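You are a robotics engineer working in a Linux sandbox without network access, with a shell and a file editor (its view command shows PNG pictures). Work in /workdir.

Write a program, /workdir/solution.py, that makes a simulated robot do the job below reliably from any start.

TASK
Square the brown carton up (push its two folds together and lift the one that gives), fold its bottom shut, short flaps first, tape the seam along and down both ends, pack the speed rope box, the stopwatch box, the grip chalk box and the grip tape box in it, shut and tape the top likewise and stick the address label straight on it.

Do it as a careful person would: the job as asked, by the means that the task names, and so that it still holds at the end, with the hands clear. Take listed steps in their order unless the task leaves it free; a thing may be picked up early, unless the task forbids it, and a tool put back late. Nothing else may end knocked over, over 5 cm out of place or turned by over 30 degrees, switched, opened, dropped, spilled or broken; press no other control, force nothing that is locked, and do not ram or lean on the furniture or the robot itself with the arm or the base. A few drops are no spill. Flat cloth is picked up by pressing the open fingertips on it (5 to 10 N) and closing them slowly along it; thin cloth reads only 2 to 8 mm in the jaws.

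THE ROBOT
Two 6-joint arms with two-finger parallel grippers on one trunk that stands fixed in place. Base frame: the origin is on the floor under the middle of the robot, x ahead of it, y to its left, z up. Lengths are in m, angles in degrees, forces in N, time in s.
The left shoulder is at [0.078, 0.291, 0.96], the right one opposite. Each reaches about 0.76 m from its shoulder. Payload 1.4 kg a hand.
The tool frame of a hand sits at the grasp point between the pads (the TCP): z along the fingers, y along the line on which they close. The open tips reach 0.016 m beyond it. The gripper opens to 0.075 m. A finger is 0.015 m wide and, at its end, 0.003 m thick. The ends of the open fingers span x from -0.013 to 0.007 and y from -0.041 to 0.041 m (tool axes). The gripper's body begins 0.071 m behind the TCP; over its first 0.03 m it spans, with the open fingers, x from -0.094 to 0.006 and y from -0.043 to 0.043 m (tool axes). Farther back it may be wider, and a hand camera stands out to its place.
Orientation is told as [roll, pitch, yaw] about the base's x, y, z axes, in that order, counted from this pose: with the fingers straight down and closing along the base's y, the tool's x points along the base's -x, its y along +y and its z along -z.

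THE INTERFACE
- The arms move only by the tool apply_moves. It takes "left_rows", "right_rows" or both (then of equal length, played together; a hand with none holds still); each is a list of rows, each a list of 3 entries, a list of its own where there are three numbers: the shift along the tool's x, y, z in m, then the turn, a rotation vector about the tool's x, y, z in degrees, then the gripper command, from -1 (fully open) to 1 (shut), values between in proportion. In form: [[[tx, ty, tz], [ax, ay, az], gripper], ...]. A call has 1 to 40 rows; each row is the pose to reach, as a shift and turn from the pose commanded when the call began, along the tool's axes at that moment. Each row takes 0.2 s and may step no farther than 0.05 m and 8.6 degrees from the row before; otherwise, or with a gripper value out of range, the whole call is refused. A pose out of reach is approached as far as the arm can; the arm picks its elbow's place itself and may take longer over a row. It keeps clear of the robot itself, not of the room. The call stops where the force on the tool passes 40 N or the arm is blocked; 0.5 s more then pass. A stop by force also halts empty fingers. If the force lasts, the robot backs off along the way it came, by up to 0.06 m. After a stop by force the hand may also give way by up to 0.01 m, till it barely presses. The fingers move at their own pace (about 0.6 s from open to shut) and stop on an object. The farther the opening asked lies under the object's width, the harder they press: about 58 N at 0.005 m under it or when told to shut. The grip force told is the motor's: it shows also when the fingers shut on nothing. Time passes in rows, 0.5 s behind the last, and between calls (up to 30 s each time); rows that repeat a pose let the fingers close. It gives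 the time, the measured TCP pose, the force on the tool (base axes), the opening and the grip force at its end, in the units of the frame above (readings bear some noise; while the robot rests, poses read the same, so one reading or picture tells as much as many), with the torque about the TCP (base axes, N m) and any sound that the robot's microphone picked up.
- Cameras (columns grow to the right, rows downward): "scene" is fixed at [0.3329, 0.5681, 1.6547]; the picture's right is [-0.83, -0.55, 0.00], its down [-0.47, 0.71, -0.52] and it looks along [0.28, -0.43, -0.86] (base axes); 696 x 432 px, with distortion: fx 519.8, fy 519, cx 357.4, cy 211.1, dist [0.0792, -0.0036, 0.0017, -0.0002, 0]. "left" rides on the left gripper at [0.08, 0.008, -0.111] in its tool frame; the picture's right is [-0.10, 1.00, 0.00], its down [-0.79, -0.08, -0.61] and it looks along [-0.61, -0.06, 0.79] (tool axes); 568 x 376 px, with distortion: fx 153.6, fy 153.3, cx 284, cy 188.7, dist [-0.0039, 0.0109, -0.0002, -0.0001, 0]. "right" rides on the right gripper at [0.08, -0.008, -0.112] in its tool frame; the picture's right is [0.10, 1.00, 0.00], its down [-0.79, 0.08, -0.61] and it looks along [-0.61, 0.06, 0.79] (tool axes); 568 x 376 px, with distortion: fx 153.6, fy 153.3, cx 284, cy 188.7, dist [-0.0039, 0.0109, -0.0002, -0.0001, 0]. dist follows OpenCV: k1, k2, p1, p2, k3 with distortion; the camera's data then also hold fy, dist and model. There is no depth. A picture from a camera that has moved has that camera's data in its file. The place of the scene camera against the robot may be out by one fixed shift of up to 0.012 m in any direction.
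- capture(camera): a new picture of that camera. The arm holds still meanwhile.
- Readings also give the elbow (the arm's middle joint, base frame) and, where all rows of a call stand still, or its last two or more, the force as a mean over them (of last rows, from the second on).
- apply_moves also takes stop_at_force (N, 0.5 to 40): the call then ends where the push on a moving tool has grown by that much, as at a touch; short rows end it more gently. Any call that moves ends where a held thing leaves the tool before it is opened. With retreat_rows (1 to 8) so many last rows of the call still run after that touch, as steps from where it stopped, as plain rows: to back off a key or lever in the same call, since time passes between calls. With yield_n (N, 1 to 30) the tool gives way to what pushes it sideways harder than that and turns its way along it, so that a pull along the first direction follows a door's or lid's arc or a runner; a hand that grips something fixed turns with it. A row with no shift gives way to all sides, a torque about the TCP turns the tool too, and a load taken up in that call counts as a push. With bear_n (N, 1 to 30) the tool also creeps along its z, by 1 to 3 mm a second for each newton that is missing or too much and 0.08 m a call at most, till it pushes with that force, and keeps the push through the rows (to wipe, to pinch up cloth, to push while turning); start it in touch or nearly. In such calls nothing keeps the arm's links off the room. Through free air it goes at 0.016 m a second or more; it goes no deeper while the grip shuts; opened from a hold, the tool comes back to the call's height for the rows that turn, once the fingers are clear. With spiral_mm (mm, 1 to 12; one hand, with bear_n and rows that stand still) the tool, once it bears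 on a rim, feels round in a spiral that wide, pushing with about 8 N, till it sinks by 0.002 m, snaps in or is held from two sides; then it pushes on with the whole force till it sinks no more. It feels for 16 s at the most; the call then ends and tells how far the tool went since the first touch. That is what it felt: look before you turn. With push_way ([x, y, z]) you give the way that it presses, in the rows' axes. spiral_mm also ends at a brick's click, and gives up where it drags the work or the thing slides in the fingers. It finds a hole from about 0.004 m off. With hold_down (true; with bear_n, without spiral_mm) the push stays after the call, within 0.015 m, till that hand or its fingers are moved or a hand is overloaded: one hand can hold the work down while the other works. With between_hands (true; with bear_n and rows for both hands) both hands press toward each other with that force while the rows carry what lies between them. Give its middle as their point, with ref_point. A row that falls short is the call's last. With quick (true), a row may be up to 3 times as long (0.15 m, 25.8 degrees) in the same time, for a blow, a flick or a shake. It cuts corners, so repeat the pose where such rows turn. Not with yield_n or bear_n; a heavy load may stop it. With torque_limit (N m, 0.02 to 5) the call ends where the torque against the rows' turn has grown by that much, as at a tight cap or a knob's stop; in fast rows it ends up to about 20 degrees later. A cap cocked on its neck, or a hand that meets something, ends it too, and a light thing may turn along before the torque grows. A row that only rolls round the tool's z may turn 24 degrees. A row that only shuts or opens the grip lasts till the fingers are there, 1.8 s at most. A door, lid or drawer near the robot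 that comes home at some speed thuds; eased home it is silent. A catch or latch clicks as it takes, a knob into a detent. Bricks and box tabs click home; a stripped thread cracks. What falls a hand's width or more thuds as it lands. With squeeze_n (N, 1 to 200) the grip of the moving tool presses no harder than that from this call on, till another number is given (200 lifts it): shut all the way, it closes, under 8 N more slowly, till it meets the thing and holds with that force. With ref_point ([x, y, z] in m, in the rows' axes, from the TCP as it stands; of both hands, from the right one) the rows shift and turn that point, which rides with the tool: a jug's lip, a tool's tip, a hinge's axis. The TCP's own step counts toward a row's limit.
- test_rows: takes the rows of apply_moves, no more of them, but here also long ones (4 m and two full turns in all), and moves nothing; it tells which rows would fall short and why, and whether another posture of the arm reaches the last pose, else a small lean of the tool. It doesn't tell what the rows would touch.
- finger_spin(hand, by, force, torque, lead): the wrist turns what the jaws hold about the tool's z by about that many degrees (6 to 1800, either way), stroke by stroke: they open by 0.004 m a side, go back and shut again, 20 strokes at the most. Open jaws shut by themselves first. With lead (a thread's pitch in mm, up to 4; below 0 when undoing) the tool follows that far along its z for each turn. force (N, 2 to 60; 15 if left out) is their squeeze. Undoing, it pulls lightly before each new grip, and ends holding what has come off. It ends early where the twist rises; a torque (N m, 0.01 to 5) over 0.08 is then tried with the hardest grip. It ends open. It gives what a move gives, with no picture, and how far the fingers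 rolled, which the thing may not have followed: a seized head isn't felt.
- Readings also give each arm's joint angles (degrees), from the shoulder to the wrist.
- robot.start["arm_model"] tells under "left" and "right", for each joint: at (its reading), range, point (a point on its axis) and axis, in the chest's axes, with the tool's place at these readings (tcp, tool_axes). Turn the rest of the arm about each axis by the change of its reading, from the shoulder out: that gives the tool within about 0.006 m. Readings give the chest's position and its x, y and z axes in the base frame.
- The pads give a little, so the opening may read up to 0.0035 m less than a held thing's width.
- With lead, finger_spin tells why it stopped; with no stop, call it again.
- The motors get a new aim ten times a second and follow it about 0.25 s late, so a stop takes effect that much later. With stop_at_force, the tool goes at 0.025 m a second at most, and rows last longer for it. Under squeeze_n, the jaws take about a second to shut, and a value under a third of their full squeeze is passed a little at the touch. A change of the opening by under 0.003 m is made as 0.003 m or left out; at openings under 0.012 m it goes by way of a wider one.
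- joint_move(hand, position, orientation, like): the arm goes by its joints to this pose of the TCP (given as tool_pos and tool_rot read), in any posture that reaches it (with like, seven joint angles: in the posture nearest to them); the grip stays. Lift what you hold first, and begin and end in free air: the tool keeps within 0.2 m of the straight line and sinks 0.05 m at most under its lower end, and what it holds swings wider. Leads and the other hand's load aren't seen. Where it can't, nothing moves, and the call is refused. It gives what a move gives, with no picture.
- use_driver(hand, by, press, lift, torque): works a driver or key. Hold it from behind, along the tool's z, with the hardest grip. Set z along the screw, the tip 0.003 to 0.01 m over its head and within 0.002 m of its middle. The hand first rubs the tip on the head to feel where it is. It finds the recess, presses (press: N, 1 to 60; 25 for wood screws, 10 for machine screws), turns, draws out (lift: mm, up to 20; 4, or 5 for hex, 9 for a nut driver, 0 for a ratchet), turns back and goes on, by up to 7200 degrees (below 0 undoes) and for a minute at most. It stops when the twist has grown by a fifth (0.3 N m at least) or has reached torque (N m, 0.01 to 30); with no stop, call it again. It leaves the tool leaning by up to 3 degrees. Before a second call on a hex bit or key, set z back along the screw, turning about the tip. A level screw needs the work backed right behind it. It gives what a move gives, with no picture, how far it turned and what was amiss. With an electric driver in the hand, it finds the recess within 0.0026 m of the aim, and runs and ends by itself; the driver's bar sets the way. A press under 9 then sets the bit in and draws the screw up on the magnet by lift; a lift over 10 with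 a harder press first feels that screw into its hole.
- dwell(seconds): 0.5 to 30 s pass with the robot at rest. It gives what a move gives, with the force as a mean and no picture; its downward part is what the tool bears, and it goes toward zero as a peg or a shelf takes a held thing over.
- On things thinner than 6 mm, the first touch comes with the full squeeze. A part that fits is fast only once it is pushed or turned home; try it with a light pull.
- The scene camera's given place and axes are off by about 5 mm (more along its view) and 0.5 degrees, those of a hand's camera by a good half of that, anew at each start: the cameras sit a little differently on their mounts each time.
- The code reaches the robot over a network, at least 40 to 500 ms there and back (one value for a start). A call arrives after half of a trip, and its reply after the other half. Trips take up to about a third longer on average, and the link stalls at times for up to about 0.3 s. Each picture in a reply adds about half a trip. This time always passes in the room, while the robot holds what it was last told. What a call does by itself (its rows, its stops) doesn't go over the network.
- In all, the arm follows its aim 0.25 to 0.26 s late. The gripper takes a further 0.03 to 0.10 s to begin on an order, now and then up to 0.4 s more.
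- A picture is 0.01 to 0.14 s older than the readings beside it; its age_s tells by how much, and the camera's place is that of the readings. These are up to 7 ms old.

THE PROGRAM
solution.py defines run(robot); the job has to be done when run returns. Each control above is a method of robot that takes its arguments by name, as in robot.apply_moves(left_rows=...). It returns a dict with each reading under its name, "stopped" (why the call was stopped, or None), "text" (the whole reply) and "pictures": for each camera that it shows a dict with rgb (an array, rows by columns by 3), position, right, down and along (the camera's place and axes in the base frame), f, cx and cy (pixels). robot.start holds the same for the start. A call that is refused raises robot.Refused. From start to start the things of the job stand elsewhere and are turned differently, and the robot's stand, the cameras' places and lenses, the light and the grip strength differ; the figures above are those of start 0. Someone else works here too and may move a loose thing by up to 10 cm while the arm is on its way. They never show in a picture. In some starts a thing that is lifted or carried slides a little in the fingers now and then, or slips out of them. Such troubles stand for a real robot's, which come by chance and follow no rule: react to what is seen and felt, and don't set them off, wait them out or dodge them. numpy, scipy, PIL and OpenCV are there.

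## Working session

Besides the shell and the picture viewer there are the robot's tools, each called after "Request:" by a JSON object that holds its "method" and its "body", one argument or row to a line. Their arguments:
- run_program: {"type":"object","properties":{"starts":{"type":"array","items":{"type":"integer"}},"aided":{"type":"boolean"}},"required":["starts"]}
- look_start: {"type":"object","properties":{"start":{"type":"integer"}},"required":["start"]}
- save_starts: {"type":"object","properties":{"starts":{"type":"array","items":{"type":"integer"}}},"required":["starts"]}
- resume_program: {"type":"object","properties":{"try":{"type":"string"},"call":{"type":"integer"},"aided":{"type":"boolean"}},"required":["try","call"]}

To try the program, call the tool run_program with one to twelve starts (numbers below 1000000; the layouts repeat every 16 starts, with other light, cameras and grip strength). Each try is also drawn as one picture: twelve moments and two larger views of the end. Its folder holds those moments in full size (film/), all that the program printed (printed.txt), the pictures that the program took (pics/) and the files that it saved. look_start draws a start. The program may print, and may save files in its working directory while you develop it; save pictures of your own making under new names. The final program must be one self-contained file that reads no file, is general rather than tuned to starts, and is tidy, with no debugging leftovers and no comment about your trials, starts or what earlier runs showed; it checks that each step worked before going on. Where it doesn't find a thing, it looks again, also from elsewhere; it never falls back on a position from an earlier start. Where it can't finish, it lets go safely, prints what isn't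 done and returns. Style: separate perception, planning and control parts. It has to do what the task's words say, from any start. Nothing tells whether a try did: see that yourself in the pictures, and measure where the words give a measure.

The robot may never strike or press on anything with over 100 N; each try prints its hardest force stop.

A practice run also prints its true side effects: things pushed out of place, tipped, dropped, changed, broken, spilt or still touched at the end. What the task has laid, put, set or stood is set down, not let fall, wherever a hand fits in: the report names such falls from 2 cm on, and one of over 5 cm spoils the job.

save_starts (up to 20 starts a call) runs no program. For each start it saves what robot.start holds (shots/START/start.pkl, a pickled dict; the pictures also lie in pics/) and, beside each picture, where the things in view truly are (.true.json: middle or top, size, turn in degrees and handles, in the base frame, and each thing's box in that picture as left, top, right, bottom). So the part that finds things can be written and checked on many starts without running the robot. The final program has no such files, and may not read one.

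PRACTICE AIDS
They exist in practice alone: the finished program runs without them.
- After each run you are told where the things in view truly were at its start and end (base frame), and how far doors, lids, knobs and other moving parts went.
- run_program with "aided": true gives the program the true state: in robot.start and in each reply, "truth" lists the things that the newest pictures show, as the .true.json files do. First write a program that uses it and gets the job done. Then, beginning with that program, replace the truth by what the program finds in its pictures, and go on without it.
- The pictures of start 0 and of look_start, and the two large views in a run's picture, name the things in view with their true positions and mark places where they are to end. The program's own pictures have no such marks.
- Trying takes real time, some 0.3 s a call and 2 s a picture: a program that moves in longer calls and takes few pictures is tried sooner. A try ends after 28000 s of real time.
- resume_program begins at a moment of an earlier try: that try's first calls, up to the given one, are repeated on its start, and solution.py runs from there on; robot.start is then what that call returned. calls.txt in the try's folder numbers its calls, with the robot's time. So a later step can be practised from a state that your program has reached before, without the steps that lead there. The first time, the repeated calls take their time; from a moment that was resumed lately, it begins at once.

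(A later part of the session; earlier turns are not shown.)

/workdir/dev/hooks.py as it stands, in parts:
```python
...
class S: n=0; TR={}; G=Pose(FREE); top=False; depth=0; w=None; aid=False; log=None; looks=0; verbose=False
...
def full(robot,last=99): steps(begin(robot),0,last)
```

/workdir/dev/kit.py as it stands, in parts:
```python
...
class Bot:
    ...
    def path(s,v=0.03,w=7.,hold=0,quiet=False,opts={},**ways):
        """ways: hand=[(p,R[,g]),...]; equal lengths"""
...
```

```bash
cd /workdir; sed -n 1,400p dev/src/40_skills.py
```

```text
# =====================================================================================
# The job: moving the carton about
# =====================================================================================

UPSIDE_DOWN, UPRIGHT = MAT + 0.124, MAT + 0.05
SHUT_FLAPS = dict.fromkeys(range(4), 90)
ASIDE = 0.054


def mat_front(worker):
    return worker.things["mat"].pose.p[0] - MAT_SIZE[0] / 2


def mat_right(worker):
    return worker.things["mat"].pose.p[1] - MAT_SIZE[1] / 2


def bring(worker, wish, needs, move, turns=(0,), content=0.8):
    """Moves the carton, by move(worker, goal), until it stands about as well for needs(carton) as it can."""
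    planner = worker.planner
    if planner.merit("carton", worker.carton, needs) > content:
        return
    goal = planner.station("carton", wish, needs, turns)
    best = planner.merit("carton", goal, needs)

    def there():
        distance, angle = worker.carton.pose.gap(goal.pose)
        return distance < 0.008 and angle < 3 or distance < 0.03 and angle < 7 and planner.merit("carton", worker.carton, needs) > best - 0.25

    try:
        worker.until(there, lambda: move(worker, goal), "move the carton", 5)
    except Failed:
        if planner.merit("carton", worker.carton, needs) < min(0, best - 0.5):
            raise


def glide_poses(worker, goal):
    """The carton's poses, closely spaced, on a free way to its goal."""
    path = [worker.carton.pose] + worker.planner.glide("carton", worker.carton, goal)[0]
    return [a.blend(b, t) for a, b in zip(path, path[1:]) for t in np.linspace(0, 1, 2 + int(a.gap(b)[1] / 6))[1:]]


def drag_flat(worker, goal):
    """Slides the flat carton under two fingertips, through 30 degrees at the most."""
    hands, start = worker.hands, worker.carton.pose
    poses = [pose for pose in glide_poses(worker, goal) if start.gap(pose)[1] < 31]
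    across = rz(wrap(start.yaw - poses[-1].yaw) / 2) @ Y
    spots = {hand: start.local(start.p + 0.003 * Z - 0.085 * side * across) for hand, side in SIDE.items()}

    def pressing(pose, before=None):
        pulls = {hand: pose.at(spot) - (before or pose).at(spot) for hand, spot in spots.items()}
        return {hand: fingertip_on(hand, pose.at(spots[hand]), 2.2 * pull / (np.linalg.norm(pull) + 0.001) - 4 * Z)
                for hand, pull in pulls.items()}

    worker.go(**shifted(pressing(start), 0.09 * Z))
    worker.confirm("carton", *HANDS)
    hands.together(shifted(pressing(start), 0.01 * Z), pressing(start), speed=0.06, rest=2)
    for before, pose in zip([start] + poses, poses):
        hands.together(pressing(before.blend(pose, 0.1), before), pressing(pose, before), speed=0.05, rest=0)
    hands.together(pressing(poses[-1]), shifted(pressing(poses[-1]), FREE), shifted(pressing(poses[-1]), 0.09 * Z), speed=0.08)
    worker.look("carton", worker.carton.but(pose=poses[-1]), worker.carton)


def tow(worker, goal, hand, pose_on, weight):
    """Draws the open carton by a flap, and takes some of its weight off the mat."""
    hands, carton = worker.hands, worker.carton
    if hand not in worker.pinching:
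        worker.pinch(hand, pose_on, 0.06 * Z, squeeze=50 if weight > Carton.WEIGHT else 30)
    worker.park(OTHER[hand])
    grasp, poses = carton.pose.inverse() @ hands.target(hand), glide_poses(worker, goal)
    lift = 0.004 * Z * (weight > 0)
    hands.load[hand] = weight, grasp.local(FREE) * (weight <= Carton.WEIGHT)
    hands.move(hand, *[Way(pose @ grasp + lift, push=FREE) for pose in [carton.pose] + poses], speed=0.05, spin=20)
    hands.load[hand] = None
    hands.move(hand, poses[-1] @ grasp, rest=2)
    worker.things["carton"] = goal
    worker.unpinch(hand, 0.06 * Z)
    worker.look("carton", goal, carton)


def take_by_the_sides(worker, hold):
    """Brings both fingertips to the long walls; hold(force, gap) gives their waypoints."""
    hands = worker.hands
    worker.go(**shifted(hold(0, 0.04), 0.05 * Z))
    hands.together(hold(0, 0.015), speed=0.08)
    hands.together(hold(0, 0), hold(9, 0), speed=0.04, rest=2)


def leave_the_sides(worker, hold):
    worker.hands.load.update(left=None, right=None)
    worker.hands.together(hold(9, 0), hold(5, 0), hold(0, 0), hold(0, 0.03), speed=0.035)
    worker.hands.together(shifted(hold(0, 0.05), 0.06 * Z))


def side_hold(carton, force=0.0, gap=0.0):
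    return by_the_sides(carton, carton.pose.p, -45, force, gap, 34)


def slide_by_the_sides(worker, goal):
    """Shifts the shut carton between two fingertips."""
    carton, poses = worker.carton, glide_poses(worker, goal)
    weight = carton.WEIGHT + sum(box.WEIGHT for box in worker.packed.values())
    take_by_the_sides(worker, functools.partial(side_hold, carton))
    worker.hands.load.update(left=(weight / 2, TIP), right=(weight / 2, TIP))
    worker.hands.together(*[side_hold(carton.but(pose=pose + 0.005 * Z), 9) for pose in [carton.pose] + poses], speed=0.05, spin=20)
    worker.things["carton"] = goal
    leave_the_sides(worker, functools.partial(side_hold, goal))
    worker.look("carton", goal, carton)


# =====================================================================================
# The job: squaring the carton up and standing it on its head
# =====================================================================================

def squaring_needs(carton):
    tube = carton.sheared(80, 3)
    first, second = Squaring(carton), Squaring(tube)
    return [carton, carton.sheared(130, 3)], [first.around(), first.raising(75), second.raising(95), {"right": second.overbending(135)},
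                                              {"right": Erecting(tube, tube).approach()[0]}]


def take_by_the_folds(worker):
    hands = worker.hands
    worker.go(**shifted(Squaring(worker.carton).around(), 0.12 * Z))
    carton = worker.confirm("carton", *HANDS)
    squaring = Squaring(carton)
    hands.together(shifted(squaring.around(), 0.015 * Z))
    hands.settle(*HANDS)
    hands.together(shifted(squaring.around(), -0.002 * Z), squaring.around(pressed=True), speed=0.03, rest=2)
    squaring = Squaring(carton.but(pose=carton.pose - (0.007 + hands.lag("left") @ squaring.along) * squaring.along))
    hands.move("right", Way(push=-Z), squaring.fold(squaring.start, -Z), speed=0.03, rest=2)
    return squaring


def lead_fold(hands, squaring, start, goal, force=4.0, rest=1):
    shears = np.linspace(start, goal, 2 + int(abs(goal - start) / 4))[1:]
    hands.together(*[squaring.raising(shear, force) for shear in shears], speed=0.04, rest=rest)
    if np.linalg.norm(hands.lag("right")) > 0.028:
        raise Failed("the fingers slipped off the folds")


def leave_the_fold(hands, squaring, start, goal):
    hands.move("right", *[squaring.fold(shear, gap=0.003) for shear in np.linspace(start, goal, 10)[1:]], speed=0.04)
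    hands.move("right", Way(hands.target("right"), 0.045) + (0.02 * squaring.along + 0.03 * Z))


def break_open(worker):
    """While the carton only tilts and does not open, the fingertips stay as far apart as they were."""
    hands, squaring = worker.hands, take_by_the_folds(worker)
    lead, flat = functools.partial(lead_fold, hands, squaring), squaring.FLAT

    def span():
        return np.linalg.norm(hands.pose("left").at(TIP) - hands.pose("right").at(TIP))

    lead(flat, flat, 2)
    for force in (15, 21, 27):
        lead(flat, flat, 9)
        squaring.floor -= (hands.lag("left") + hands.lag("right")) @ squaring.along / 2 * squaring.along
        lead(flat, flat, 9)
        wide = span()
        lead(flat, 10, 9)
        lead(10, 10, force, rest=3)
        lead(10, 38, force)
        if span() < wide - 0.01:
            lead(38, 78)
            leave_the_fold(hands, squaring, 78, 35)
            break
        lead(38, flat, 8)
    else:
        lead(flat, flat, 0)
    hands.move("left", Way(push=FREE), squaring.stop(0.03) + 0.05 * Z)
    worker.look("carton", *worker.carton.sheared(30, 3).likely_upsets())


def overbend_folds(worker):
    """The creases keep more than half of their greatest bend."""
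    hands, squaring = worker.hands, take_by_the_folds(worker)
    for start, goal in itertools.pairwise(np.linspace(squaring.start, 95, 3)):
        lead_fold(hands, squaring, start, goal)
    hands.move("right", squaring.overbending(100), speed=0.04, rest=3)
    hands.move("left", Way(push=FREE), squaring.stop(0.06) + 0.07 * Z, squaring.stop(0.16) + 0.18 * Z)
    hands.move("right", *[squaring.overbending(shear) for shear in np.linspace(100, 136, 8)[1:]], speed=0.04, rest=6)
    leave_the_fold(hands, squaring, 136, 88)
    worker.look("carton", *worker.carton.sheared(80, 3).likely_upsets())


def creasing_needs(lying, standing):
    erecting = Erecting(lying, standing)
    moments = [{"right": way} for way in erecting.ways()[2::2]]
    for hand, side in SIDE.items():
        holder = Way(side_pinch(standing, OTHER[hand], 2 + side), SHUT)
        moments += [{hand: short_flap_push(standing, hand, aside).way(angle), OTHER[hand]: holder}
                    for angle, aside in ((5, ASIDE), (45, ASIDE), (60, 0), (140, 0))]
    return [standing, erecting.tilted(33, 1, 0)], moments


def stand_on_its_head(worker):
    hands, lying = worker.hands, worker.carton
    wish = Carton(Pose((max(0.455, mat_front(worker) + 0.075), -0.06, UPSIDE_DOWN), rz(-90)), lying.shear)
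    standing = worker.planner.station("carton", wish, functools.partial(creasing_needs, lying), (0, -8, 8, 16))
    erecting = Erecting(lying, standing)
    worker.park("left")
    worker.go(right=erecting.approach()[0])
    hands.move("right", *erecting.approach()[1:], speed=0.05, rest=2)
    worker.close_on_flap("right", 8, 0.045)
    hands.load["right"] = 0.7, FREE
    hands.move("right", *erecting.ways()[:2], speed=0.06)
    worker.close_on_flap("right", 20, 0.03)
    hands.move("right", *erecting.ways()[2:], speed=0.08, rest=2)
    hands.load["right"] = None
    hands.move("right", Way(), rest=2)
    worker.look("carton", standing, lying)


def square_up(worker):
    flat = worker.carton
    bring(worker, flat.varied(0, 0, wrap(-90 - flat.pose.yaw) * 0.7), squaring_needs, drag_flat, (0, -10, 10, -20, 20), 0.5)

    def act():
        shear = worker.carton.shear
        (break_open if shear < 15 else overbend_folds if shear < 66 else stand_on_its_head)(worker)

    worker.until(lambda: worker.carton.stands(), act, "square the carton up", 10)


# =====================================================================================
# The job: folding the flaps
# =====================================================================================

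def look_at_flaps(worker, expected):
    """Looks at the carton, whose flaps should now stand at these angles, or else about where they were."""
    carton = worker.carton
    ranges = {wall: (min(angle, carton.upper[wall]) - 10, min(90, max(angle, carton.upper[wall]) + 20)) for wall, angle in expected.items()}
    return worker.look("carton", carton.folded(expected), carton, flaps=ranges)


def swing(hands, pushes, start, goal, holder=None):
    """Turns flaps step by step, and pushes the harder the more they lag. A hand that holds the carton pushes back."""
    sign, angles, moments = np.sign(goal - start), dict.fromkeys(pushes, start), dict.fromkeys(pushes, 0.15)
    for _ in range(int(abs(goal - start) / 10) + 8):
        pace = min(sign * goal, sign * np.mean(list(angles.values())) + 14)
        ahead = {hand: sign * min(pace, sign * angle + 14) for hand, angle in angles.items()}
        ways = {hand: push.way(ahead[hand], moments[hand]) for hand, push in pushes.items()}
        if holder:
            ways[holder] = Way(push=ways[OTHER[holder]].push * (-1, -1, 0) - 2 * Z)
        hands.together(ways, speed=0.04)
        for hand, push in pushes.items():
            angles[hand] = push.angle(hands.pose(hand), ahead[hand])
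            moments[hand] = np.clip(moments[hand] + 0.008 * sign * (ahead[hand] - angles[hand]), 0.1, 0.5)
        if all(sign * (goal - angle) < 5 for angle in angles.values()) or max(np.linalg.norm(hands.lag(hand)) for hand in pushes) > 0.03:
            return


def crease_short_flap(worker, hand):
    """One hand holds the open tube by a long flap; the other overbends a short flap, so that it stays about shut.

    Until a short flap stands between the long ones, a push at its middle would shear the tube: it begins next to the held wall."""
    hands, holder, wall = worker.hands, OTHER[hand], 1 - SIDE[hand]
    if holder not in worker.pinching:
        worker.pinch(holder, lambda carton: side_pinch(carton, holder, 2 + SIDE[hand]), 0.06 * Z, WIDE, 20)
        hands.move(holder, Way(push=-2 * Z))
    if hand in worker.pinching:
        worker.unpinch(hand, 0.06 * Z - 0.02 * SIDE[hand] * Y, (0.015, 0.03, 0.045, 0.06))
        worker.look("carton")
    square, start, aside = worker.carton.sheared(90, 2 + SIDE[hand]), worker.carton.upper[wall], max(worker.carton.upper[::2]) < 25
    first, push = short_flap_push(square, hand, ASIDE * aside), short_flap_push(square, hand)

    def ease_off(path, *angles):
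        hands.together(*[{hand: path.way(angle), holder: Way(push=-2 * Z)} for angle in angles], speed=0.05)

    worker.go(**{hand: first.way(start, gap=0.06, beyond=0.04 * (start < 30))})
    hands.move(hand, first.way(start, gap=0.018), speed=0.06)
    hands.settle(hand)
    if aside:
        swing(hands, {hand: first}, start, 50, holder)
        start = 26
        ease_off(first, 35, start)
        hands.move(hand, first.way(start, gap=0.012), push.way(start, gap=0.012), speed=0.06, rest=2)
    swing(hands, {hand: push}, start, 140, holder)
    ease_off(push, 110, 90, 75)
    hands.move(hand, push.way(70, gap=0.06))
    worker.things["carton"] = square
    look_at_flaps(worker, {wall: 80})


def press_top_short_flaps(worker):
    hands, pushes = worker.hands, top_short_flap_pushes(worker.carton)
    start = min(worker.carton.upper[::2])
    worker.go(**shifted(flaps_pushed(pushes, start, gap=0.025), 0.06 * Z))
    hands.together(flaps_pushed(pushes, start, gap=0.012), speed=0.06, rest=2)
    swing(hands, pushes, start, 128)
    hands.together(*[flaps_pushed(pushes, angle) for angle in (105, 85, 70)], speed=0.05)
    hands.together(flaps_pushed(pushes, 65, gap=0.05))
    look_at_flaps(worker, {0: 74, 2: 74})


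def turned_flap(carton, wall, angle):
    pose = end_pinch(carton, wall, angle)
    return Way(pose, push=-4 * Z * (angle > 0), at=pose.local(carton.pose.at(-0.075, 0, 0.05)))


def turn_long_flap(worker, wall, bend=60):
    """The left hand turns a long flap over the short ones and keeps hold of it; for the first, the right hand holds these down."""
    hands, carton, start = worker.hands, worker.carton, worker.carton.upper[wall]
    outward = carton.hinge(wall).R @ rx(-start) @ Z
    worker.pinch("left", lambda _: end_pinch(carton, wall, start), 0.05 * outward - 0.03 * carton.pose.R[:, 0])
    if start < -10:
        hands.move("left", *[turned_flap(carton, wall, angle) for angle in np.linspace(start, 0, 6)[1:]], spin=20, rest=2)
    if wall == 1:
        worker.things["carton"] = carton.folded({wall: max(start, 0)})
        worker.go(right=presser(carton) + 0.1 * Z)
        hands.move("right", presser(carton) + 0.03 * Z, presser(carton).pushing(-3 * Z), speed=0.06, rest=3)
    for angles in ((5, 10, 20), (30, 40), (50, 56, bend)):
        hands.move("left", *[turned_flap(carton, wall, max(angle, start)) for angle in angles], spin=20, rest=3)
    if wall == 1:
        hands.move("right", presser(carton) + (0.02 * Z - 0.01 * carton.pose.R[:, 1]), presser(carton) + 0.08 * Z, speed=0.08)
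    worker.things["carton"] = carton.folded({wall: bend})


def crease_long_flap(worker, wall):
    """Let go, a long flap springs back by half of its greatest bend."""
    hands, carton = worker.hands, worker.carton
    turn_long_flap(worker, wall, 68)
    if wall == 1:
        hands.move("right", presser(carton) + (0.1 * Z - 0.15 * carton.pose.R[:, 1]), speed=0.08)
    hands.move("left", turned_flap(carton, wall, 38).pushing(FREE), spin=25, rest=2)
    worker.unpinch("left", 0.02 * Z - 0.055 * carton.pose.R[:, 0], (0.012, 0.025))
    worker.things["carton"] = carton
    look_at_flaps(worker, {wall: 34})


def take_over_flap(worker, push):
    """The right fingertip takes a long flap over from the left hand and presses it shut."""
    worker.hands.move("right", push.way(57, gap=0.03), push.way(57), push.way(57, 0.18), speed=0.06, rest=2)
    worker.unpinch("left", -0.042 * worker.carton.pose.R[:, 0], (0.012,))
    worker.hands.move("right", push.way(70, 0.3), push.way(80, 0.35), push.way(92, 0.48), speed=0.04, rest=2)


def crease_spread_flap(worker):
    """A flap that has been spread springs back so far that it has to be shut all the way, to keep the short flaps down."""
    carton, push = worker.carton, covering_push(worker.carton)
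    turn_long_flap(worker, 1)
    take_over_flap(worker, push)
    worker.hands.move("right", push.way(70, 0.1), push.way(50), push.way(30), push.way(30, gap=0.02, beyond=0.04), speed=0.05)
    worker.things["carton"] = carton
    look_at_flaps(worker, {1: 28})


def press_long_flaps(worker):
    hands, pushes = worker.hands, long_flap_pushes(worker.carton)
    start = min(worker.carton.upper[1::2]) - 3
    worker.go(**shifted(flaps_pushed(pushes, start, gap=0.015), 0.04 * Z))
    hands.together(flaps_pushed(pushes, start, gap=0.012), speed=0.06, rest=2)
    for angle, moment in ((start + 7, 0.1), (max(45, start + 15), 0.25), (60, 0.32), (75, 0.33), (92, 0.4)):
        hands.together(flaps_pushed(pushes, angle, moment), speed=0.04)
    hands.together(flaps_pushed(pushes, 70), flaps_pushed(pushes, 50), speed=0.05)
    hands.together(shifted(flaps_pushed(pushes, 45, gap=0.03), 0.02 * Z))
    look_at_flaps(worker, {1: 48, 3: 48})


def taping_needs(carton):
    taping = Taping(carton, GUN_TAPING_GRASP)
    first, second = [Taping.APPROACH[1], Taping.FIRST_HALF[-1]], [Taping.SECOND_HALF[1], Taping.LAST_WALL[-1], Taping.CUT[-1]]
    guns = [Gun(taping.way(*row).pose @ GUN_TAPING_GRASP.inverse()) for row in Taping.APPROACH + Taping.leaving(62)[:1]]
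    return [carton] + guns, taping.moments(second, steadying(carton)) + taping.moments(first, astride(carton, 90))


def sealing_needs(carton, bend):
    shapes, moments = taping_needs(carton)
    moments += [{"left": Way(end_pinch(carton, 1, angle), SHUT), "right": presser(carton)} for angle in (0, bend)]
    return shapes, moments + [{"left": Way(end_pinch(carton, wall, angle), SHUT)}
                              for wall in (1, 3) for angle in (min(0, carton.upper[wall]), bend)]


def sealing_place(worker):
    return worker.carton.put(max(0.487, mat_front(worker) + 0.09), -0.065, -33)


def fold_bottom(worker):
    for hand, side in SIDE.items():
        worker.until(lambda: worker.carton.upper[1 - side] > 62, lambda: crease_short_flap(worker, hand), "fold a short flap")

    def pose_on(carton):
        return side_pinch(carton, "left", 3)

    def needs(carton):
        shapes, moments = sealing_needs(carton, 68)
        return shapes, moments + [flaps_pushed(long_flap_pushes(carton), angle) for angle in (28, 92)] + [{"left": Way(pose_on(carton), SHUT)}]

    bring(worker, sealing_place(worker), needs, functools.partial(tow, hand="left", pose_on=pose_on, weight=0), (0, -5, 5, -10, 10), 1)
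    for wall in (1, 3):
        worker.until(lambda: worker.carton.upper[wall] > 18, lambda: crease_long_flap(worker, wall), "fold a long flap")
    worker.until(lambda: min(worker.carton.upper[1::2]) > 41, lambda: press_long_flaps(worker), "press the long flaps down")


def fold_top(worker):
    def needs(carton):
        shapes, moments = sealing_needs(carton, 60)
```

```bash
cd /workdir; sed -n 400,800p dev/src/40_skills.py
```

```text
        shapes, moments = sealing_needs(carton, 60)
        pushes, near = top_short_flap_pushes(carton), long_flap_pushes(carton)["right"]
        moments += [{"left": Way(end_pinch(carton, wall, 60)) + -0.042 * carton.pose.R[:, 0], "right": push.way(57)}
                    for wall, push in ((1, covering_push(carton)), (3, near))]
        moments += [{"left": astride(carton, 25, True), "right": near.way(90)}]
        return shapes, moments + [flaps_pushed(pushes, angle) for angle in (0, 128)] + [{"right": Way(towing_pinch(carton), SHUT)}]

    bring(worker, sealing_place(worker), needs, functools.partial(tow, hand="right", pose_on=towing_pinch, weight=2), (0, -5, 5, -10, 10), 1)
    worker.until(lambda: min(worker.carton.upper[::2]) > 50, lambda: press_top_short_flaps(worker), "fold the short flaps")
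    worker.until(lambda: worker.carton.upper[1] > 18, lambda: crease_spread_flap(worker), "fold a long flap")


# =====================================================================================
# The job: taping
# =====================================================================================

GUN_JAWS, GUN_HANDLE = 0.06, 0.0217


def take_gun(worker, grasp):
    if "right" not in worker.cargo:
        worker.pick("right", "tape gun", Way(grasp, GUN_JAWS), GUN_HANDLE, 200, -(worker.things["tape gun"].pose @ grasp).R[:, 2])


def put_gun(worker, place):
    worker.carry("right", place, GUN_JAWS)
    worker.look("tape gun", hands=["right"], views=[worker.picture("right")])


def shift_gun(worker, place, what):
    def there():
        gun = worker.things["tape gun"]
        return gun is not None and gun.pose.gap(place.pose)[0] < 0.015 and gun.pose.gap(place.pose)[1] < 8

    def act():
        take_gun(worker, GUN_CARRYING_GRASP)
        put_gun(worker, place)

    worker.until(there, act, what, 4)


def gun_needs(gun):
    grasps = (GUN_CARRYING_GRASP, GUN_TAPING_GRASP, GUN_TAPING_GRASP @ Pose(-0.09 * Z))
    return [gun], [{"right": Way(gun.pose @ grasp, GUN_JAWS)} for grasp in grasps]


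def lay_gun_ready(worker):
    """Turns the gun on the table, so that the hand can take it the other way round."""
    gun, planner = worker.things["tape gun"], worker.planner
    if planner.merit("tape gun", gun, gun_needs) < 0.5:
        wish = gun.put(max(min(gun.pose.p[0], 0.46), mat_front(worker) + 0.08), min(gun.pose.p[1], mat_right(worker) - 0.14), 58)
        shift_gun(worker, planner.station("tape gun", wish, gun_needs, (0, -6, 6, -12, 12)), "lay the tape gun ready")


def bring_flaps_together(worker):
    """Flaps that stand too far apart for the left hand's span are brought down one after the other."""
    hands, carton = worker.hands, worker.carton
    start, push = carton.upper[1] - 3, long_flap_pushes(carton)["right"]
    turn_long_flap(worker, 3)
    worker.go(right=push.way(57, gap=0.05))
    take_over_flap(worker, push)
    worker.things["carton"] = carton.folded({3: 90})
    worker.go(left=astride(carton, start, True) + (0.04 * Z + 0.01 * carton.pose.R[:, 1]))
    hands.move("left", astride(carton, start, True) + 0.008 * carton.pose.R[:, 1], speed=0.05)
    hands.move("left", *[astride(carton, angle, True, 7.0 * (angle - start) / (90 - start)) for angle in np.linspace(start, 90, 8)],
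               speed=0.04, rest=2)
    hands.follow(left=[Way(push=holding_down(carton))], right=[Way(push=FREE)], rest=2)
    hands.move("right", push.way(90, gap=0.05) + 0.03 * Z, speed=0.08)


def press_flaps_together(worker):
    hands, carton = worker.hands, worker.carton
    start = min(np.mean(carton.upper[1::2]), 80) - 3
    worker.go(left=astride(carton, start) + 0.04 * Z)
    hands.move("left", astride(carton, start) + 0.005 * Z, speed=0.05)
    stages = ((45, 0.15), (55, 0.3), (65, 0.55), (75, 0.75), (85, 0.9), (90, 1))
    hands.move("left", *[astride(carton, max(angle, start)).pushing(share * holding_down(carton)) for angle, share in stages],
               speed=0.04, rest=3)


def hold_flaps_shut(worker):
    (press_flaps_together if min(worker.carton.upper[1::2]) > 40 else bring_flaps_together)(worker)
    if worker.hands.lag("left")[2] < -0.012:
        raise Failed("the long flaps did not go down")
    worker.look("carton", worker.carton.folded(SHUT_FLAPS))


def run_gun_along(worker):
    """The tape rips as it unrolls, about once in 27 mm, and snaps when it is cut. Returns whether it was laid in one piece."""
    hands, carton = worker.hands, worker.carton

    def play(force, *stages):
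        hands.heard.clear()
        for rows in stages:
            hands.together(*taping.moments(rows, Way(push=force)), speed=0.04, rest=2)
        return [sound for sound in hands.heard if sound in ("rip", "snap")]

    worker.go(right=Taping(carton, worker.cargo["right"].grasp).way(*Taping.APPROACH[0]))
    taping = Taping(carton, worker.check_cargo("right", [worker.picture(hand) for hand in HANDS]))
    if play(holding_down(carton), Taping.APPROACH, Taping.FIRST_WALL[:1], Taping.FIRST_WALL[1:])[-1:] != ["rip"]:
        raise Failed("the tape did not stick")
    sounds = play(holding_down(carton), Taping.FIRST_HALF)
    over, beside = Way(hands.target("left")), steadying(carton)
    hands.move("left", Way(push=FREE), over + 0.03 * Z, Way(over.pose + 0.04 * Z + 0.03 * carton.pose.R[:, 1], SHUT),
               beside + 0.03 * Z, speed=0.08)
    hands.move("left", beside.pushing(FREE), beside, speed=0.05, rest=2)
    sounds += play(beside.push, Taping.SECOND_HALF, Taping.LAST_WALL[:3], Taping.LAST_WALL[3:])
    for row in Taping.CUT:
        if "snap" in play(beside.push, [row]):
            break
    play(beside.push, Taping.leaving(row[2]))
    hands.move("left", Way(push=FREE), beside + 0.06 * Z)
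    return sounds[:8] == ["rip"] * 8


def tape_seam(worker):
    taped = []

    def act():
        if "right" in worker.cargo:
            put_gun(worker, worker.cargo["right"].origin)
        bring(worker, sealing_place(worker), taping_needs, slide_by_the_sides, (0, -5, 5, -10, 10), -0.4)
        lay_gun_ready(worker)
        worker.park("right")
        hold_flaps_shut(worker)
        take_gun(worker, GUN_TAPING_GRASP)
        worker.hands.shift("right", 0.06 * Z, rest=2)
        in_one_piece = run_gun_along(worker)
        worker.park("left")
        put_gun(worker, worker.cargo["right"].origin)
        taped.append(worker.sees_tape() and in_one_piece)

    worker.until(lambda: any(taped), act, "tape the seam")


def return_gun(worker):
    shift_gun(worker, worker.first_seen["tape gun"], "put the tape gun back")


# =====================================================================================
# The job: turning the carton over and packing it
# =====================================================================================

def turned_over(carton):
    """The carton that rests on its shut end, seen from its other end."""
    return Carton(carton.pose @ Pose(FREE, ry(180)), 180 - carton.shear, lower=(90,) * 4)


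def tumbling_needs(carton):
    shapes, moments = [], []
    while carton.pose.R[2, 2] > -0.7:
        tumble = Tumble(carton, carton)
        shapes += [tumble.turned(0), tumble.turned(45)]
        moments += [tumble.hold(angle) for angle in (0, 90)]
        carton = tumble.turned(90)
    upright = turned_over(carton)
    return shapes + [upright.folded({1: -110, 3: -110})], moments + [flaps_pushed(spreading_pushes(upright), angle) for angle in (0, -124)]


def tumbling_place(worker):
    carton = worker.carton
    x, y, _ = vec(max(0.45, mat_front(worker) + 0.075), -0.07, 0) - carton.pose.at(Tumble.CENTRE)
    return carton.varied(x, y, -carton.heading)


def tumble_once(worker):
    hands, carton = worker.hands, worker.carton
    tumble = Tumble(carton, worker.planner.station("carton", tumbling_place(worker), tumbling_needs))
    take_by_the_sides(worker, functools.partial(tumble.hold, 0, 0))
    hands.load.update(left=(0.45, TIP), right=(0.45, TIP))
    hands.together(*[tumble.hold(angle, 0.012) for angle in (0, 10, 20, 30, 40, 50, 60, 70, 80, 85)], speed=0.06, rest=2)
    worker.things["carton"] = tumble.turned(90)
    leave_the_sides(worker, functools.partial(tumble.hold, 90, 0))
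    worker.look("carton", tumble.turned(90), tumble.turned(0), carton)


def spread_long_flaps(worker):
    hands, pushes = worker.hands, spreading_pushes(worker.carton)
    start = max(worker.carton.upper[1::2])
    worker.go(**flaps_pushed(pushes, start, gap=0.002, beyond=0.067))
    hands.together(flaps_pushed(pushes, start, gap=0.009, beyond=0.027), flaps_pushed(pushes, start, gap=0.009), speed=0.05)
    swing(hands, pushes, start, -124)
    hands.together(flaps_pushed(pushes, -100, 0.1), flaps_pushed(pushes, -75), flaps_pushed(pushes, -60),
                   flaps_pushed(pushes, -60, gap=0.03, beyond=0.017), speed=0.05)
    look_at_flaps(worker, {1: -62, 3: -62})


def turn_over(worker):
    bring(worker, tumbling_place(worker), tumbling_needs, slide_by_the_sides, content=1)
    worker.until(lambda: worker.carton.pose.R[2, 2] < -0.9, lambda: tumble_once(worker), "turn the carton over", 5)
    worker.things["carton"] = turned_over(worker.carton)
    worker.until(lambda: max(worker.carton.upper[1::2]) < -45, lambda: spread_long_flaps(worker), "spread the long flaps")


def box_at(worker, name, x, y, yaw):
    box = worker.things[name]
    return box.but(pose=Pose((x, y, MAT + box.size[2] / 2), rz(yaw)))


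def drag_box(worker, name, spot):
    """Draws a box that cannot be gripped where it lies toward a spot, with a fingertip on its top."""
    hands, box, plan = worker.hands, worker.things[name], worker.planner.drag(name, spot)
    if not plan:
        raise Failed(f"the {name} is out of reach")
    hand, touch, goal = plan
    back, shift = 0.04 * Z - 0.04 * (box.pose @ touch).R[:, 2], goal.pose.p - box.pose.p
    worker.go(**{hand: Way(box.pose @ touch, SHUT) + back})
    touch = Way(worker.confirm(name, hand).pose @ touch, SHUT)
    hands.move(hand, touch + 0.01 * Z, touch.pushing(-4 * Z), speed=0.05, rest=2)
    hands.move(hand, Way(push=2.5 * unit(shift) - 4 * Z), touch.pose + shift, Way(push=FREE), speed=0.03)
    hands.move(hand, touch + (shift + 0.015 * Z), touch + (shift + back))
    worker.look(name, goal, box, hands=[hand])


def ferry(worker, name, spot):
    """Moves a box to this spot if one grasp will do for it, and else nearer."""
    planner, box = worker.planner, worker.things[name]
    holds = planner.box_holds(name)
    if not holds:
        return drag_box(worker, name, spot)

    def needs(there):
        return [there], [{hand: Way(there.pose @ grasp.pose, grasp.jaws)}]

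    for _, hand, grasp in holds:
        goal = max((spot, spot.varied(0, 0, 180)), key=lambda there: planner.merit(name, there, needs))
        if abs(grasp.pose.R[1, 1]) > 0.999 and planner.merit(name, goal, needs) > 0.4:
            break
    else:
        _, hand, grasp = holds[0]
        base = worker.hands.arms[hand].base.p
        x, y, _ = base + unit((box.pose.p - base) * (1, 1, 0)) * 0.47
        goal = planner.station(name, box_at(worker, name, x, y, box.pose.yaw), needs, (0, -20, 20), 0.18)
    worker.pick(hand, name, grasp, box.size[1], 25)
    worker.carry(hand, goal, grasp.jaws)
    worker.look(name, hands=[hand], views=[worker.picture(hand)])


def taking_needs(box):
    way = Way(box.pose @ Packing.grasp(box), WIDE)
    return [box], [{"right": way}]


def handing_needs(box):
    shapes, moments = taking_needs(box)
    return shapes, moments + [{"left": Way(box.pose @ box_grasp(box, 0, 0.02, -15), WIDE)}]


def facing_ahead(box):
    return box.put(*box.pose.p[:2], wrap(box.pose.yaw, 180))


def hand_over(worker, name):
    """Brings a box to where the right hand can take it as it is to be packed."""
    planner = worker.planner

    def act():
        wish = box_at(worker, name, max(0.38, mat_front(worker) + 0.05), worker.carton.pose.p[1] + 0.235, 0)
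        ferry(worker, name, planner.station(name, wish, handing_needs, (0, 15, 30, -15)))

    worker.until(lambda: worker.things[name] and planner.merit(name, facing_ahead(worker.things[name]), taking_needs) > 0.25, act,
                 f"bring the {name} within reach", 7)


def put_in(worker, name):
    hands = worker.hands
    if "right" not in worker.cargo:
        hand_over(worker, name)
        box = worker.things[name] = facing_ahead(worker.things[name])
        worker.pick("right", name, Way(Packing.grasp(box), WIDE), box.size[1], 25)
        hands.shift("right", 0.03 * Z)
    box = worker.cargo["right"].thing
    worker.go(right=Packing(worker.carton).descent(box, worker.cargo["right"].grasp)[0])
    views = [worker.picture("right"), worker.view("left", worker.carton.corners(), [])]
    packing = Packing(worker.look("carton", hands=["left"], views=views), worker.packed.values())
    *above, floor = packing.descent(box, worker.check_cargo("right", views))
    worker.park("left")
    hands.move("right", *above, speed=0.08, rest=2)
    hands.settle("right")
    hands.move("right", floor, speed=0.04, rest=2)
    worker.release("right", box.but(pose=packing.place(box)))
    hands.set_jaws("right", box.size[1] + 0.008)
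    if name == Packing.ORDER[0]:
        hands.move("right", *[Way(way.pose, loose=True) for way in above[::-1]], speed=0.08)
        shove_rope(worker, packing)
    else:
        hands.shift("right", 0.025 * Z)
        if name == Packing.ORDER[2]:
            part_boxes(worker, packing)
        hands.move("right", packing.crosswise(-0.012, 0.06), packing.crosswise(-0.012, 0.19))
    worker.look_inside(name)


def shove_rope(worker, packing):
    ways = packing.shove()
    worker.go(right=ways[0])
    worker.hands.move("right", *ways[1:3], speed=0.06, rest=2)
    worker.hands.move("right", *ways[3:5], speed=0.03, rest=2)
    worker.hands.move("right", ways[5], ways[0])


def part_boxes(worker, packing):
    """Opens the jaws between two boxes, to make room for the last."""
    hands = worker.hands
    hands.move("right", packing.crosswise(-0.022, packing.level + 0.014, -12, SHUT), rest=3)
    hands.settle("right")
    hands.move("right", packing.crosswise(-0.022, 0.023, -12), speed=0.04, rest=2)
    hands.set_jaws("right", *np.arange(0.015, 0.076, 0.006))
    hands.move("right", Way(jaws=0.05))


def packing_needs(carton):
    packing, moments = Packing(carton), [{"right": Way(towing_pinch(carton), SHUT)}]
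    for name in Packing.ORDER[:3]:
        box = Box(name, carton.pose)
        moments += [{"right": packing.descent(box, Packing.grasp(box))[k]} for k in (1, -1)]
    return [carton], moments + [{"right": way} for way in packing.shove()[2:5:2]]


def pack(worker):
    wish = worker.carton.put(max(0.42, mat_front(worker) + 0.06), max(mat_right(worker) + 0.11, -0.26), 0)
    bring(worker, wish, packing_needs, functools.partial(tow, hand="right", pose_on=towing_pinch, weight=Carton.WEIGHT), (0, 8, -8, 16), 1)
    for name in Packing.ORDER:
        worker.until(lambda: name in worker.packed, lambda: put_in(worker, name), f"pack the {name}", 4)


# =====================================================================================
# The job: the label
# =====================================================================================

def labelling_needs(carton):
    place = label_place(carton)
    return [carton], [{"right": Way(place @ label_grasp(35), SHUT), "left": label_press(place)}, side_hold(carton)]


def take_label(worker):
    hands, grasp = worker.hands, label_grasp(25)
    back = -worker.things["label feeder"].pose.R[:, 0]
    worker.go(right=Way(worker.things["label feeder"].label().pose @ grasp, 0.03) + (0.05 * back + 0.06 * Z))
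    label = worker.confirm("label feeder", "right").label()
    worker.descend("right", label.pose @ grasp, 0.04 * back)
    worker.cargo["right"] = Cargo("address label", label, label_grasp(0), hands.grip("right", 15))
    hands.move("right", *[label.pose @ grasp + (far * back + high * Z) for far, high in ((0.02, 0.003), (0.05, 0.008), (0.09, 0.02))], speed=0.03)


def lay_label(worker):
    hands = worker.hands
    if "right" not in worker.cargo:
        take_label(worker)
    tilt = label_grasp(35) @ label_grasp(0).inverse()
    held = Label(label_place(worker.carton) @ tilt + 0.05 * Z)
    worker.go(right=Way(held.pose @ worker.cargo["right"].grasp, loose=True))
    views = [worker.view("left", held.corners(), [], facing=held.pose.R[:, 2])]
    grasp = worker.check_cargo("right", views)
    place = label_place(worker.look("carton", views=views + [worker.view("left", worker.carton.corners(), [], views)]))
    pose = place @ tilt @ grasp + 0.008 * Z
    worker.go(left=label_press(place) + (0.06 * Z + 0.02 * Y))
    worker.descend("right", pose, 0.035 * Z)
    hands.move("left", label_press(place) + 0.02 * Z, label_press(place), Way(push=-5 * Z), speed=0.05, rest=3)
    worker.release("right", None)
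    hands.set_jaws("right", 0.012)
    hands.move("right", pose - 0.03 * place.R[:, 0], speed=0.03)
    hands.shift("right", 0.08 * Z - 0.03 * Y)
    worker.park("right")
    for x, y in ((0, 0), (-0.028, 0.015), (-0.028, -0.015), (0.03, -0.015), (0.03, 0.015)):
        hands.move("left", Way(push=FREE), Way(hands.target("left")) + 0.012 * Z, label_press(place, x, y) + 0.012 * Z,
                   label_press(place, x, y), Way(push=-5 * Z), speed=0.05, rest=2)
    hands.move("left", Way(push=FREE), label_press(place) + 0.07 * Z)
    worker.things["address label"] = Label(place)
    worker.look("address label")


def stick_label(worker):
    wish = worker.carton.put(worker.carton.pose.p[0], worker.carton.pose.p[1], 0)
    bring(worker, wish, labelling_needs, slide_by_the_sides, (0, -10, 10, -20, 20), 0.6)
    worker.until(lambda: worker.things.get("address label"), lambda: lay_label(worker), "stick the label on")
```

```bash
cd /workdir; cat > solution.py <<'F'
import sys; sys.path.insert(0,'/workdir/dev')
from hooks import *
def run(robot):
    S.aid=True; full(robot)
F
ls -ld --time-style=full-iso runs/078* runs/079* runs/080* runs/081* | awk '{print $7,$9}' | head -30; df -h /workdir | tail -1; du -sh runs
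```

```text
14:38:54.188327432 runs/078_start0
14:38:42.028326919 runs/078_start1
14:38:52.284327352 runs/078_start2
14:38:59.848327671 runs/078_start3
14:38:38.400326766 runs/078_start4
14:38:37.132326713 runs/078_start5
14:38:54.712327454 runs/078_start6
14:38:38.728326780 runs/078_start7
14:40:25.260331273 runs/079_start10
14:40:24.872331257 runs/079_start11
14:40:09.904330626 runs/079_start12
14:40:14.096330803 runs/079_start13
14:40:21.156331100 runs/079_start14
14:40:22.916331175 runs/079_start15
14:40:11.880330709 runs/079_start8
14:40:10.516330652 runs/079_start9
15:33:00.548464358 runs/080_start3
15:39:12.320480039 runs/081_start3
/dev/vda        252G  5.2G   76G   7% /
1.9G	runs
```

Request:
{"method": "run_program", "body": {
  "starts": [0,1],
  "aided": true
}}

```text
start 0: the program ran to its end; ended at 1628 s after 664 calls; force stops 0; side effects: pp gun is still touched; picture: runs/101_start0/film.png
truly, at the start (base frame, m): brown carton middle [0.466, 0.002, 0.724], turned -81.0 degrees; speed rope box middle [0.679, 0.26, 0.738], turned -22.0 degrees; brown carton inside top [0.424, -0.004, 0.8], turned -81.0 degrees; stopwatch box middle [0.445, 0.216, 0.734], turned -116.0 degrees; grip chalk box middle [0.757, 0.123, 0.738], turned -25.0 degrees; grip tape box middle [0.513, 0.374, 0.737], turned 161.0 degrees; address label middle [0.783, -0.256, 0.795], turned -75.0 degrees; brown carton back bottom flap middle [0.403, -0.159, 0.733], turned to 0.0 degrees (shut 90.0, open 0.0); brown carton front bottom flap middle [0.381, -0.011, 0.724], turned to 0.0 degrees (shut 90.0, open 0.0); brown carton left bottom flap middle [0.381, 0.014, 0.73], turned to 0.0 degrees (shut 90.0, open 0.0); brown carton back wall middle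 [0.488, -0.146, 0.733], turned to 178.0 degrees (shut 90.0, open 0.0); brown carton left wall middle [0.462, 0.027, 0.73], turned to 2.0 degrees (shut 90.0, open 0.0); brown carton back top flap middle [0.574, -0.133, 0.733], turned to 0.0 degrees (shut 90.0, open 0.0); brown carton front top flap middle [0.551, 0.015, 0.724], turned to 0.0 degrees (shut 90.0, open 0.0); brown carton left top flap middle [0.544, 0.039, 0.73], turned to 0.0 degrees (shut 90.0, open 0.0)
truly, at the end (base frame, m): brown carton middle [0.486, -0.145, 0.772], turned 152.0 degrees; address label middle [0.783, -0.256, 0.795], turned -75.0 degrees; red tape gun middle [0.545, -0.088, 0.982], turned -27.0 degrees; brown carton right top flap middle [0.466, -0.047, 0.816], turned to 90.0 degrees (shut 90.0, open 0.0); brown carton back top flap middle [0.54, -0.043, 0.82], turned to 90.3 degrees (shut 90.0, open 0.0); brown carton front top flap middle [0.504, -0.111, 0.82], turned to 90.3 degrees (shut 90.0, open 0.0); brown carton right wall middle [0.432, -0.029, 0.772], turned to 89.8 degrees (shut 90.0, open 0.0); brown carton left top flap middle [0.578, -0.107, 0.816], turned to 90.0 degrees (shut 90.0, open 0.0); brown carton back wall middle [0.558, -0.009, 0.772], turned to 90.2 degrees (shut 90.0, open 0.0)
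truly, parts that move: brown carton back bottom flap turns from 90 (shut) to 0 (open) degrees: 0 at the start, -15.5 to 90.3 on the way, 90 at the end; brown carton front bottom flap turns from 90 (shut) to 0 (open) degrees: 0 at the start, -12 to 90.3 on the way, 90 at the end; brown carton left bottom flap turns from 90 (shut) to 0 (open) degrees: 0 at the start, 0 to 125.8 on the way, 89.7 at the end; brown carton back wall turns from 90 (shut) to 0 (open) degrees: 178 at the start, 45 to 178 on the way, 90.2 at the end; brown carton left wall turns from 90 (shut) to 0 (open) degrees: 2 at the start, 2 to 135 on the way, 89.8 at the end; brown carton back top flap turns from 90 (shut) to 0 (open) degrees: 0 at the start, -124.3 to 90.3 on the way, 90.3 at the end; brown carton front top flap turns from 90 (shut) to 0 (open) degrees: 0 at the start, -122.8 to 90.3 on the way, 90.3 at the end; brown carton left top flap turns from 90 (shut) to 0 (open) degrees: 0 at the start, 0 to 130.9 on the way, 90 at the end
While trying to tape the seam: a pose was out of reach
While trying to tape the seam: a pose was out of reach
While trying to tape the seam: a pose was out of reach
STOPPED could not tape the seam

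start 1: the program ran to its end; ended at 1822 s after 725 calls; force stops 0; side effects: none; picture: runs/101_start1/film.png
truly, at the start (base frame, m): brown carton middle [0.435, -0.14, 0.724], turned -70.0 degrees; speed rope box middle [0.369, 0.236, 0.738], turned 163.0 degrees; brown carton inside top [0.395, -0.154, 0.8], turned -70.0 degrees; stopwatch box middle [0.359, 0.11, 0.734], turned 106.0 degrees; grip chalk box middle [0.458, 0.129, 0.738], turned -37.0 degrees; grip tape box middle [0.627, -0.068, 0.737], turned -94.0 degrees; address label middle [0.678, -0.369, 0.795], turned -96.0 degrees; brown carton left bottom flap middle [0.349, -0.144, 0.73], turned to 0.0 degrees (shut 90.0, open 0.0); brown carton front bottom flap middle [0.353, -0.169, 0.724], turned to 0.0 degrees (shut 90.0, open 0.0); brown carton left wall middle [0.426, -0.116, 0.73], turned to 2.0 degrees (shut 90.0, open 0.0); brown carton back bottom flap middle [0.404, -0.31, 0.733], turned to 0.0 degrees (shut 90.0, open 0.0); brown carton right bottom flap middle [0.416, -0.332, 0.726], turned to -0.0 degrees (shut 90.0, open 0.0); brown carton back wall middle [0.485, -0.281, 0.733], turned to 178.0 degrees (shut 90.0, open 0.0); brown carton left top flap middle [0.504, -0.088, 0.73], turned to 0.0 degrees (shut 90.0, open 0.0); brown carton right wall middle [0.493, -0.305, 0.726], turned to 2.0 degrees (shut 90.0, open 0.0); brown carton front top flap middle [0.516, -0.111, 0.724], turned to 0.0 degrees (shut 90.0, open 0.0)
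truly, at the end (base frame, m): brown carton middle [0.512, -0.145, 0.772], turned -178.0 degrees; address label middle [0.511, -0.114, 0.822], turned -93.0 degrees; brown carton front top flap middle [0.51, -0.107, 0.82], turned to 90.2 degrees (shut 90.0, open 0.0); red tape gun middle [0.504, -0.572, 0.749], turned -7.0 degrees; brown carton right top flap middle [0.445, -0.07, 0.816], turned to 89.9 degrees (shut 90.0, open 0.0); brown carton right wall middle [0.407, -0.072, 0.772], turned to 89.8 degrees (shut 90.0, open 0.0); label feeder middle [0.718, -0.374, 0.757], turned -96.0 degrees; brown carton left top flap middle [0.572, -0.066, 0.816], turned to 89.9 degrees (shut 90.0, open 0.0); brown carton back top flap middle [0.507, -0.029, 0.82], turned to 90.2 degrees (shut 90.0, open 0.0); brown carton left wall middle [0.611, -0.064, 0.772], turned to 89.8 degrees (shut 90.0, open 0.0)
truly, parts that move: brown carton left bottom flap turns from 90 (shut) to 0 (open) degrees: 0 at the start, 0 to 135.1 on the way, 89.7 at the end; brown carton front bottom flap turns from 90 (shut) to 0 (open) degrees: 0 at the start, -9.7 to 90.3 on the way, 90 at the end; brown carton left wall turns from 90 (shut) to 0 (open) degrees: 2 at the start, 2 to 135 on the way, 89.8 at the end; brown carton back bottom flap turns from 90 (shut) to 0 (open) degrees: 0 at the start, -13.5 to 90.3 on the way, 90 at the end; brown carton right bottom flap turns from 90 (shut) to 0 (open) degrees: -0 at the start, -0 to 134.9 on the way, 89.7 at the end; brown carton back wall turns from 90 (shut) to 0 (open) degrees: 178 at the start, 45 to 178 on the way, 90.2 at the end; brown carton left top flap turns from 90 (shut) to 0 (open) degrees: 0 at the start, 0 to 131 on the way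, 89.9 at the end; brown carton right wall turns from 90 (shut) to 0 (open) degrees: 2 at the start, 2 to 135 on the way, 89.8 at the end
While trying to bring the grip tape box within reach: the fingers met something
While trying to bring the stopwatch box within reach: the fingers met something
While trying to tape the seam: a pose was out of reach
DONE
```

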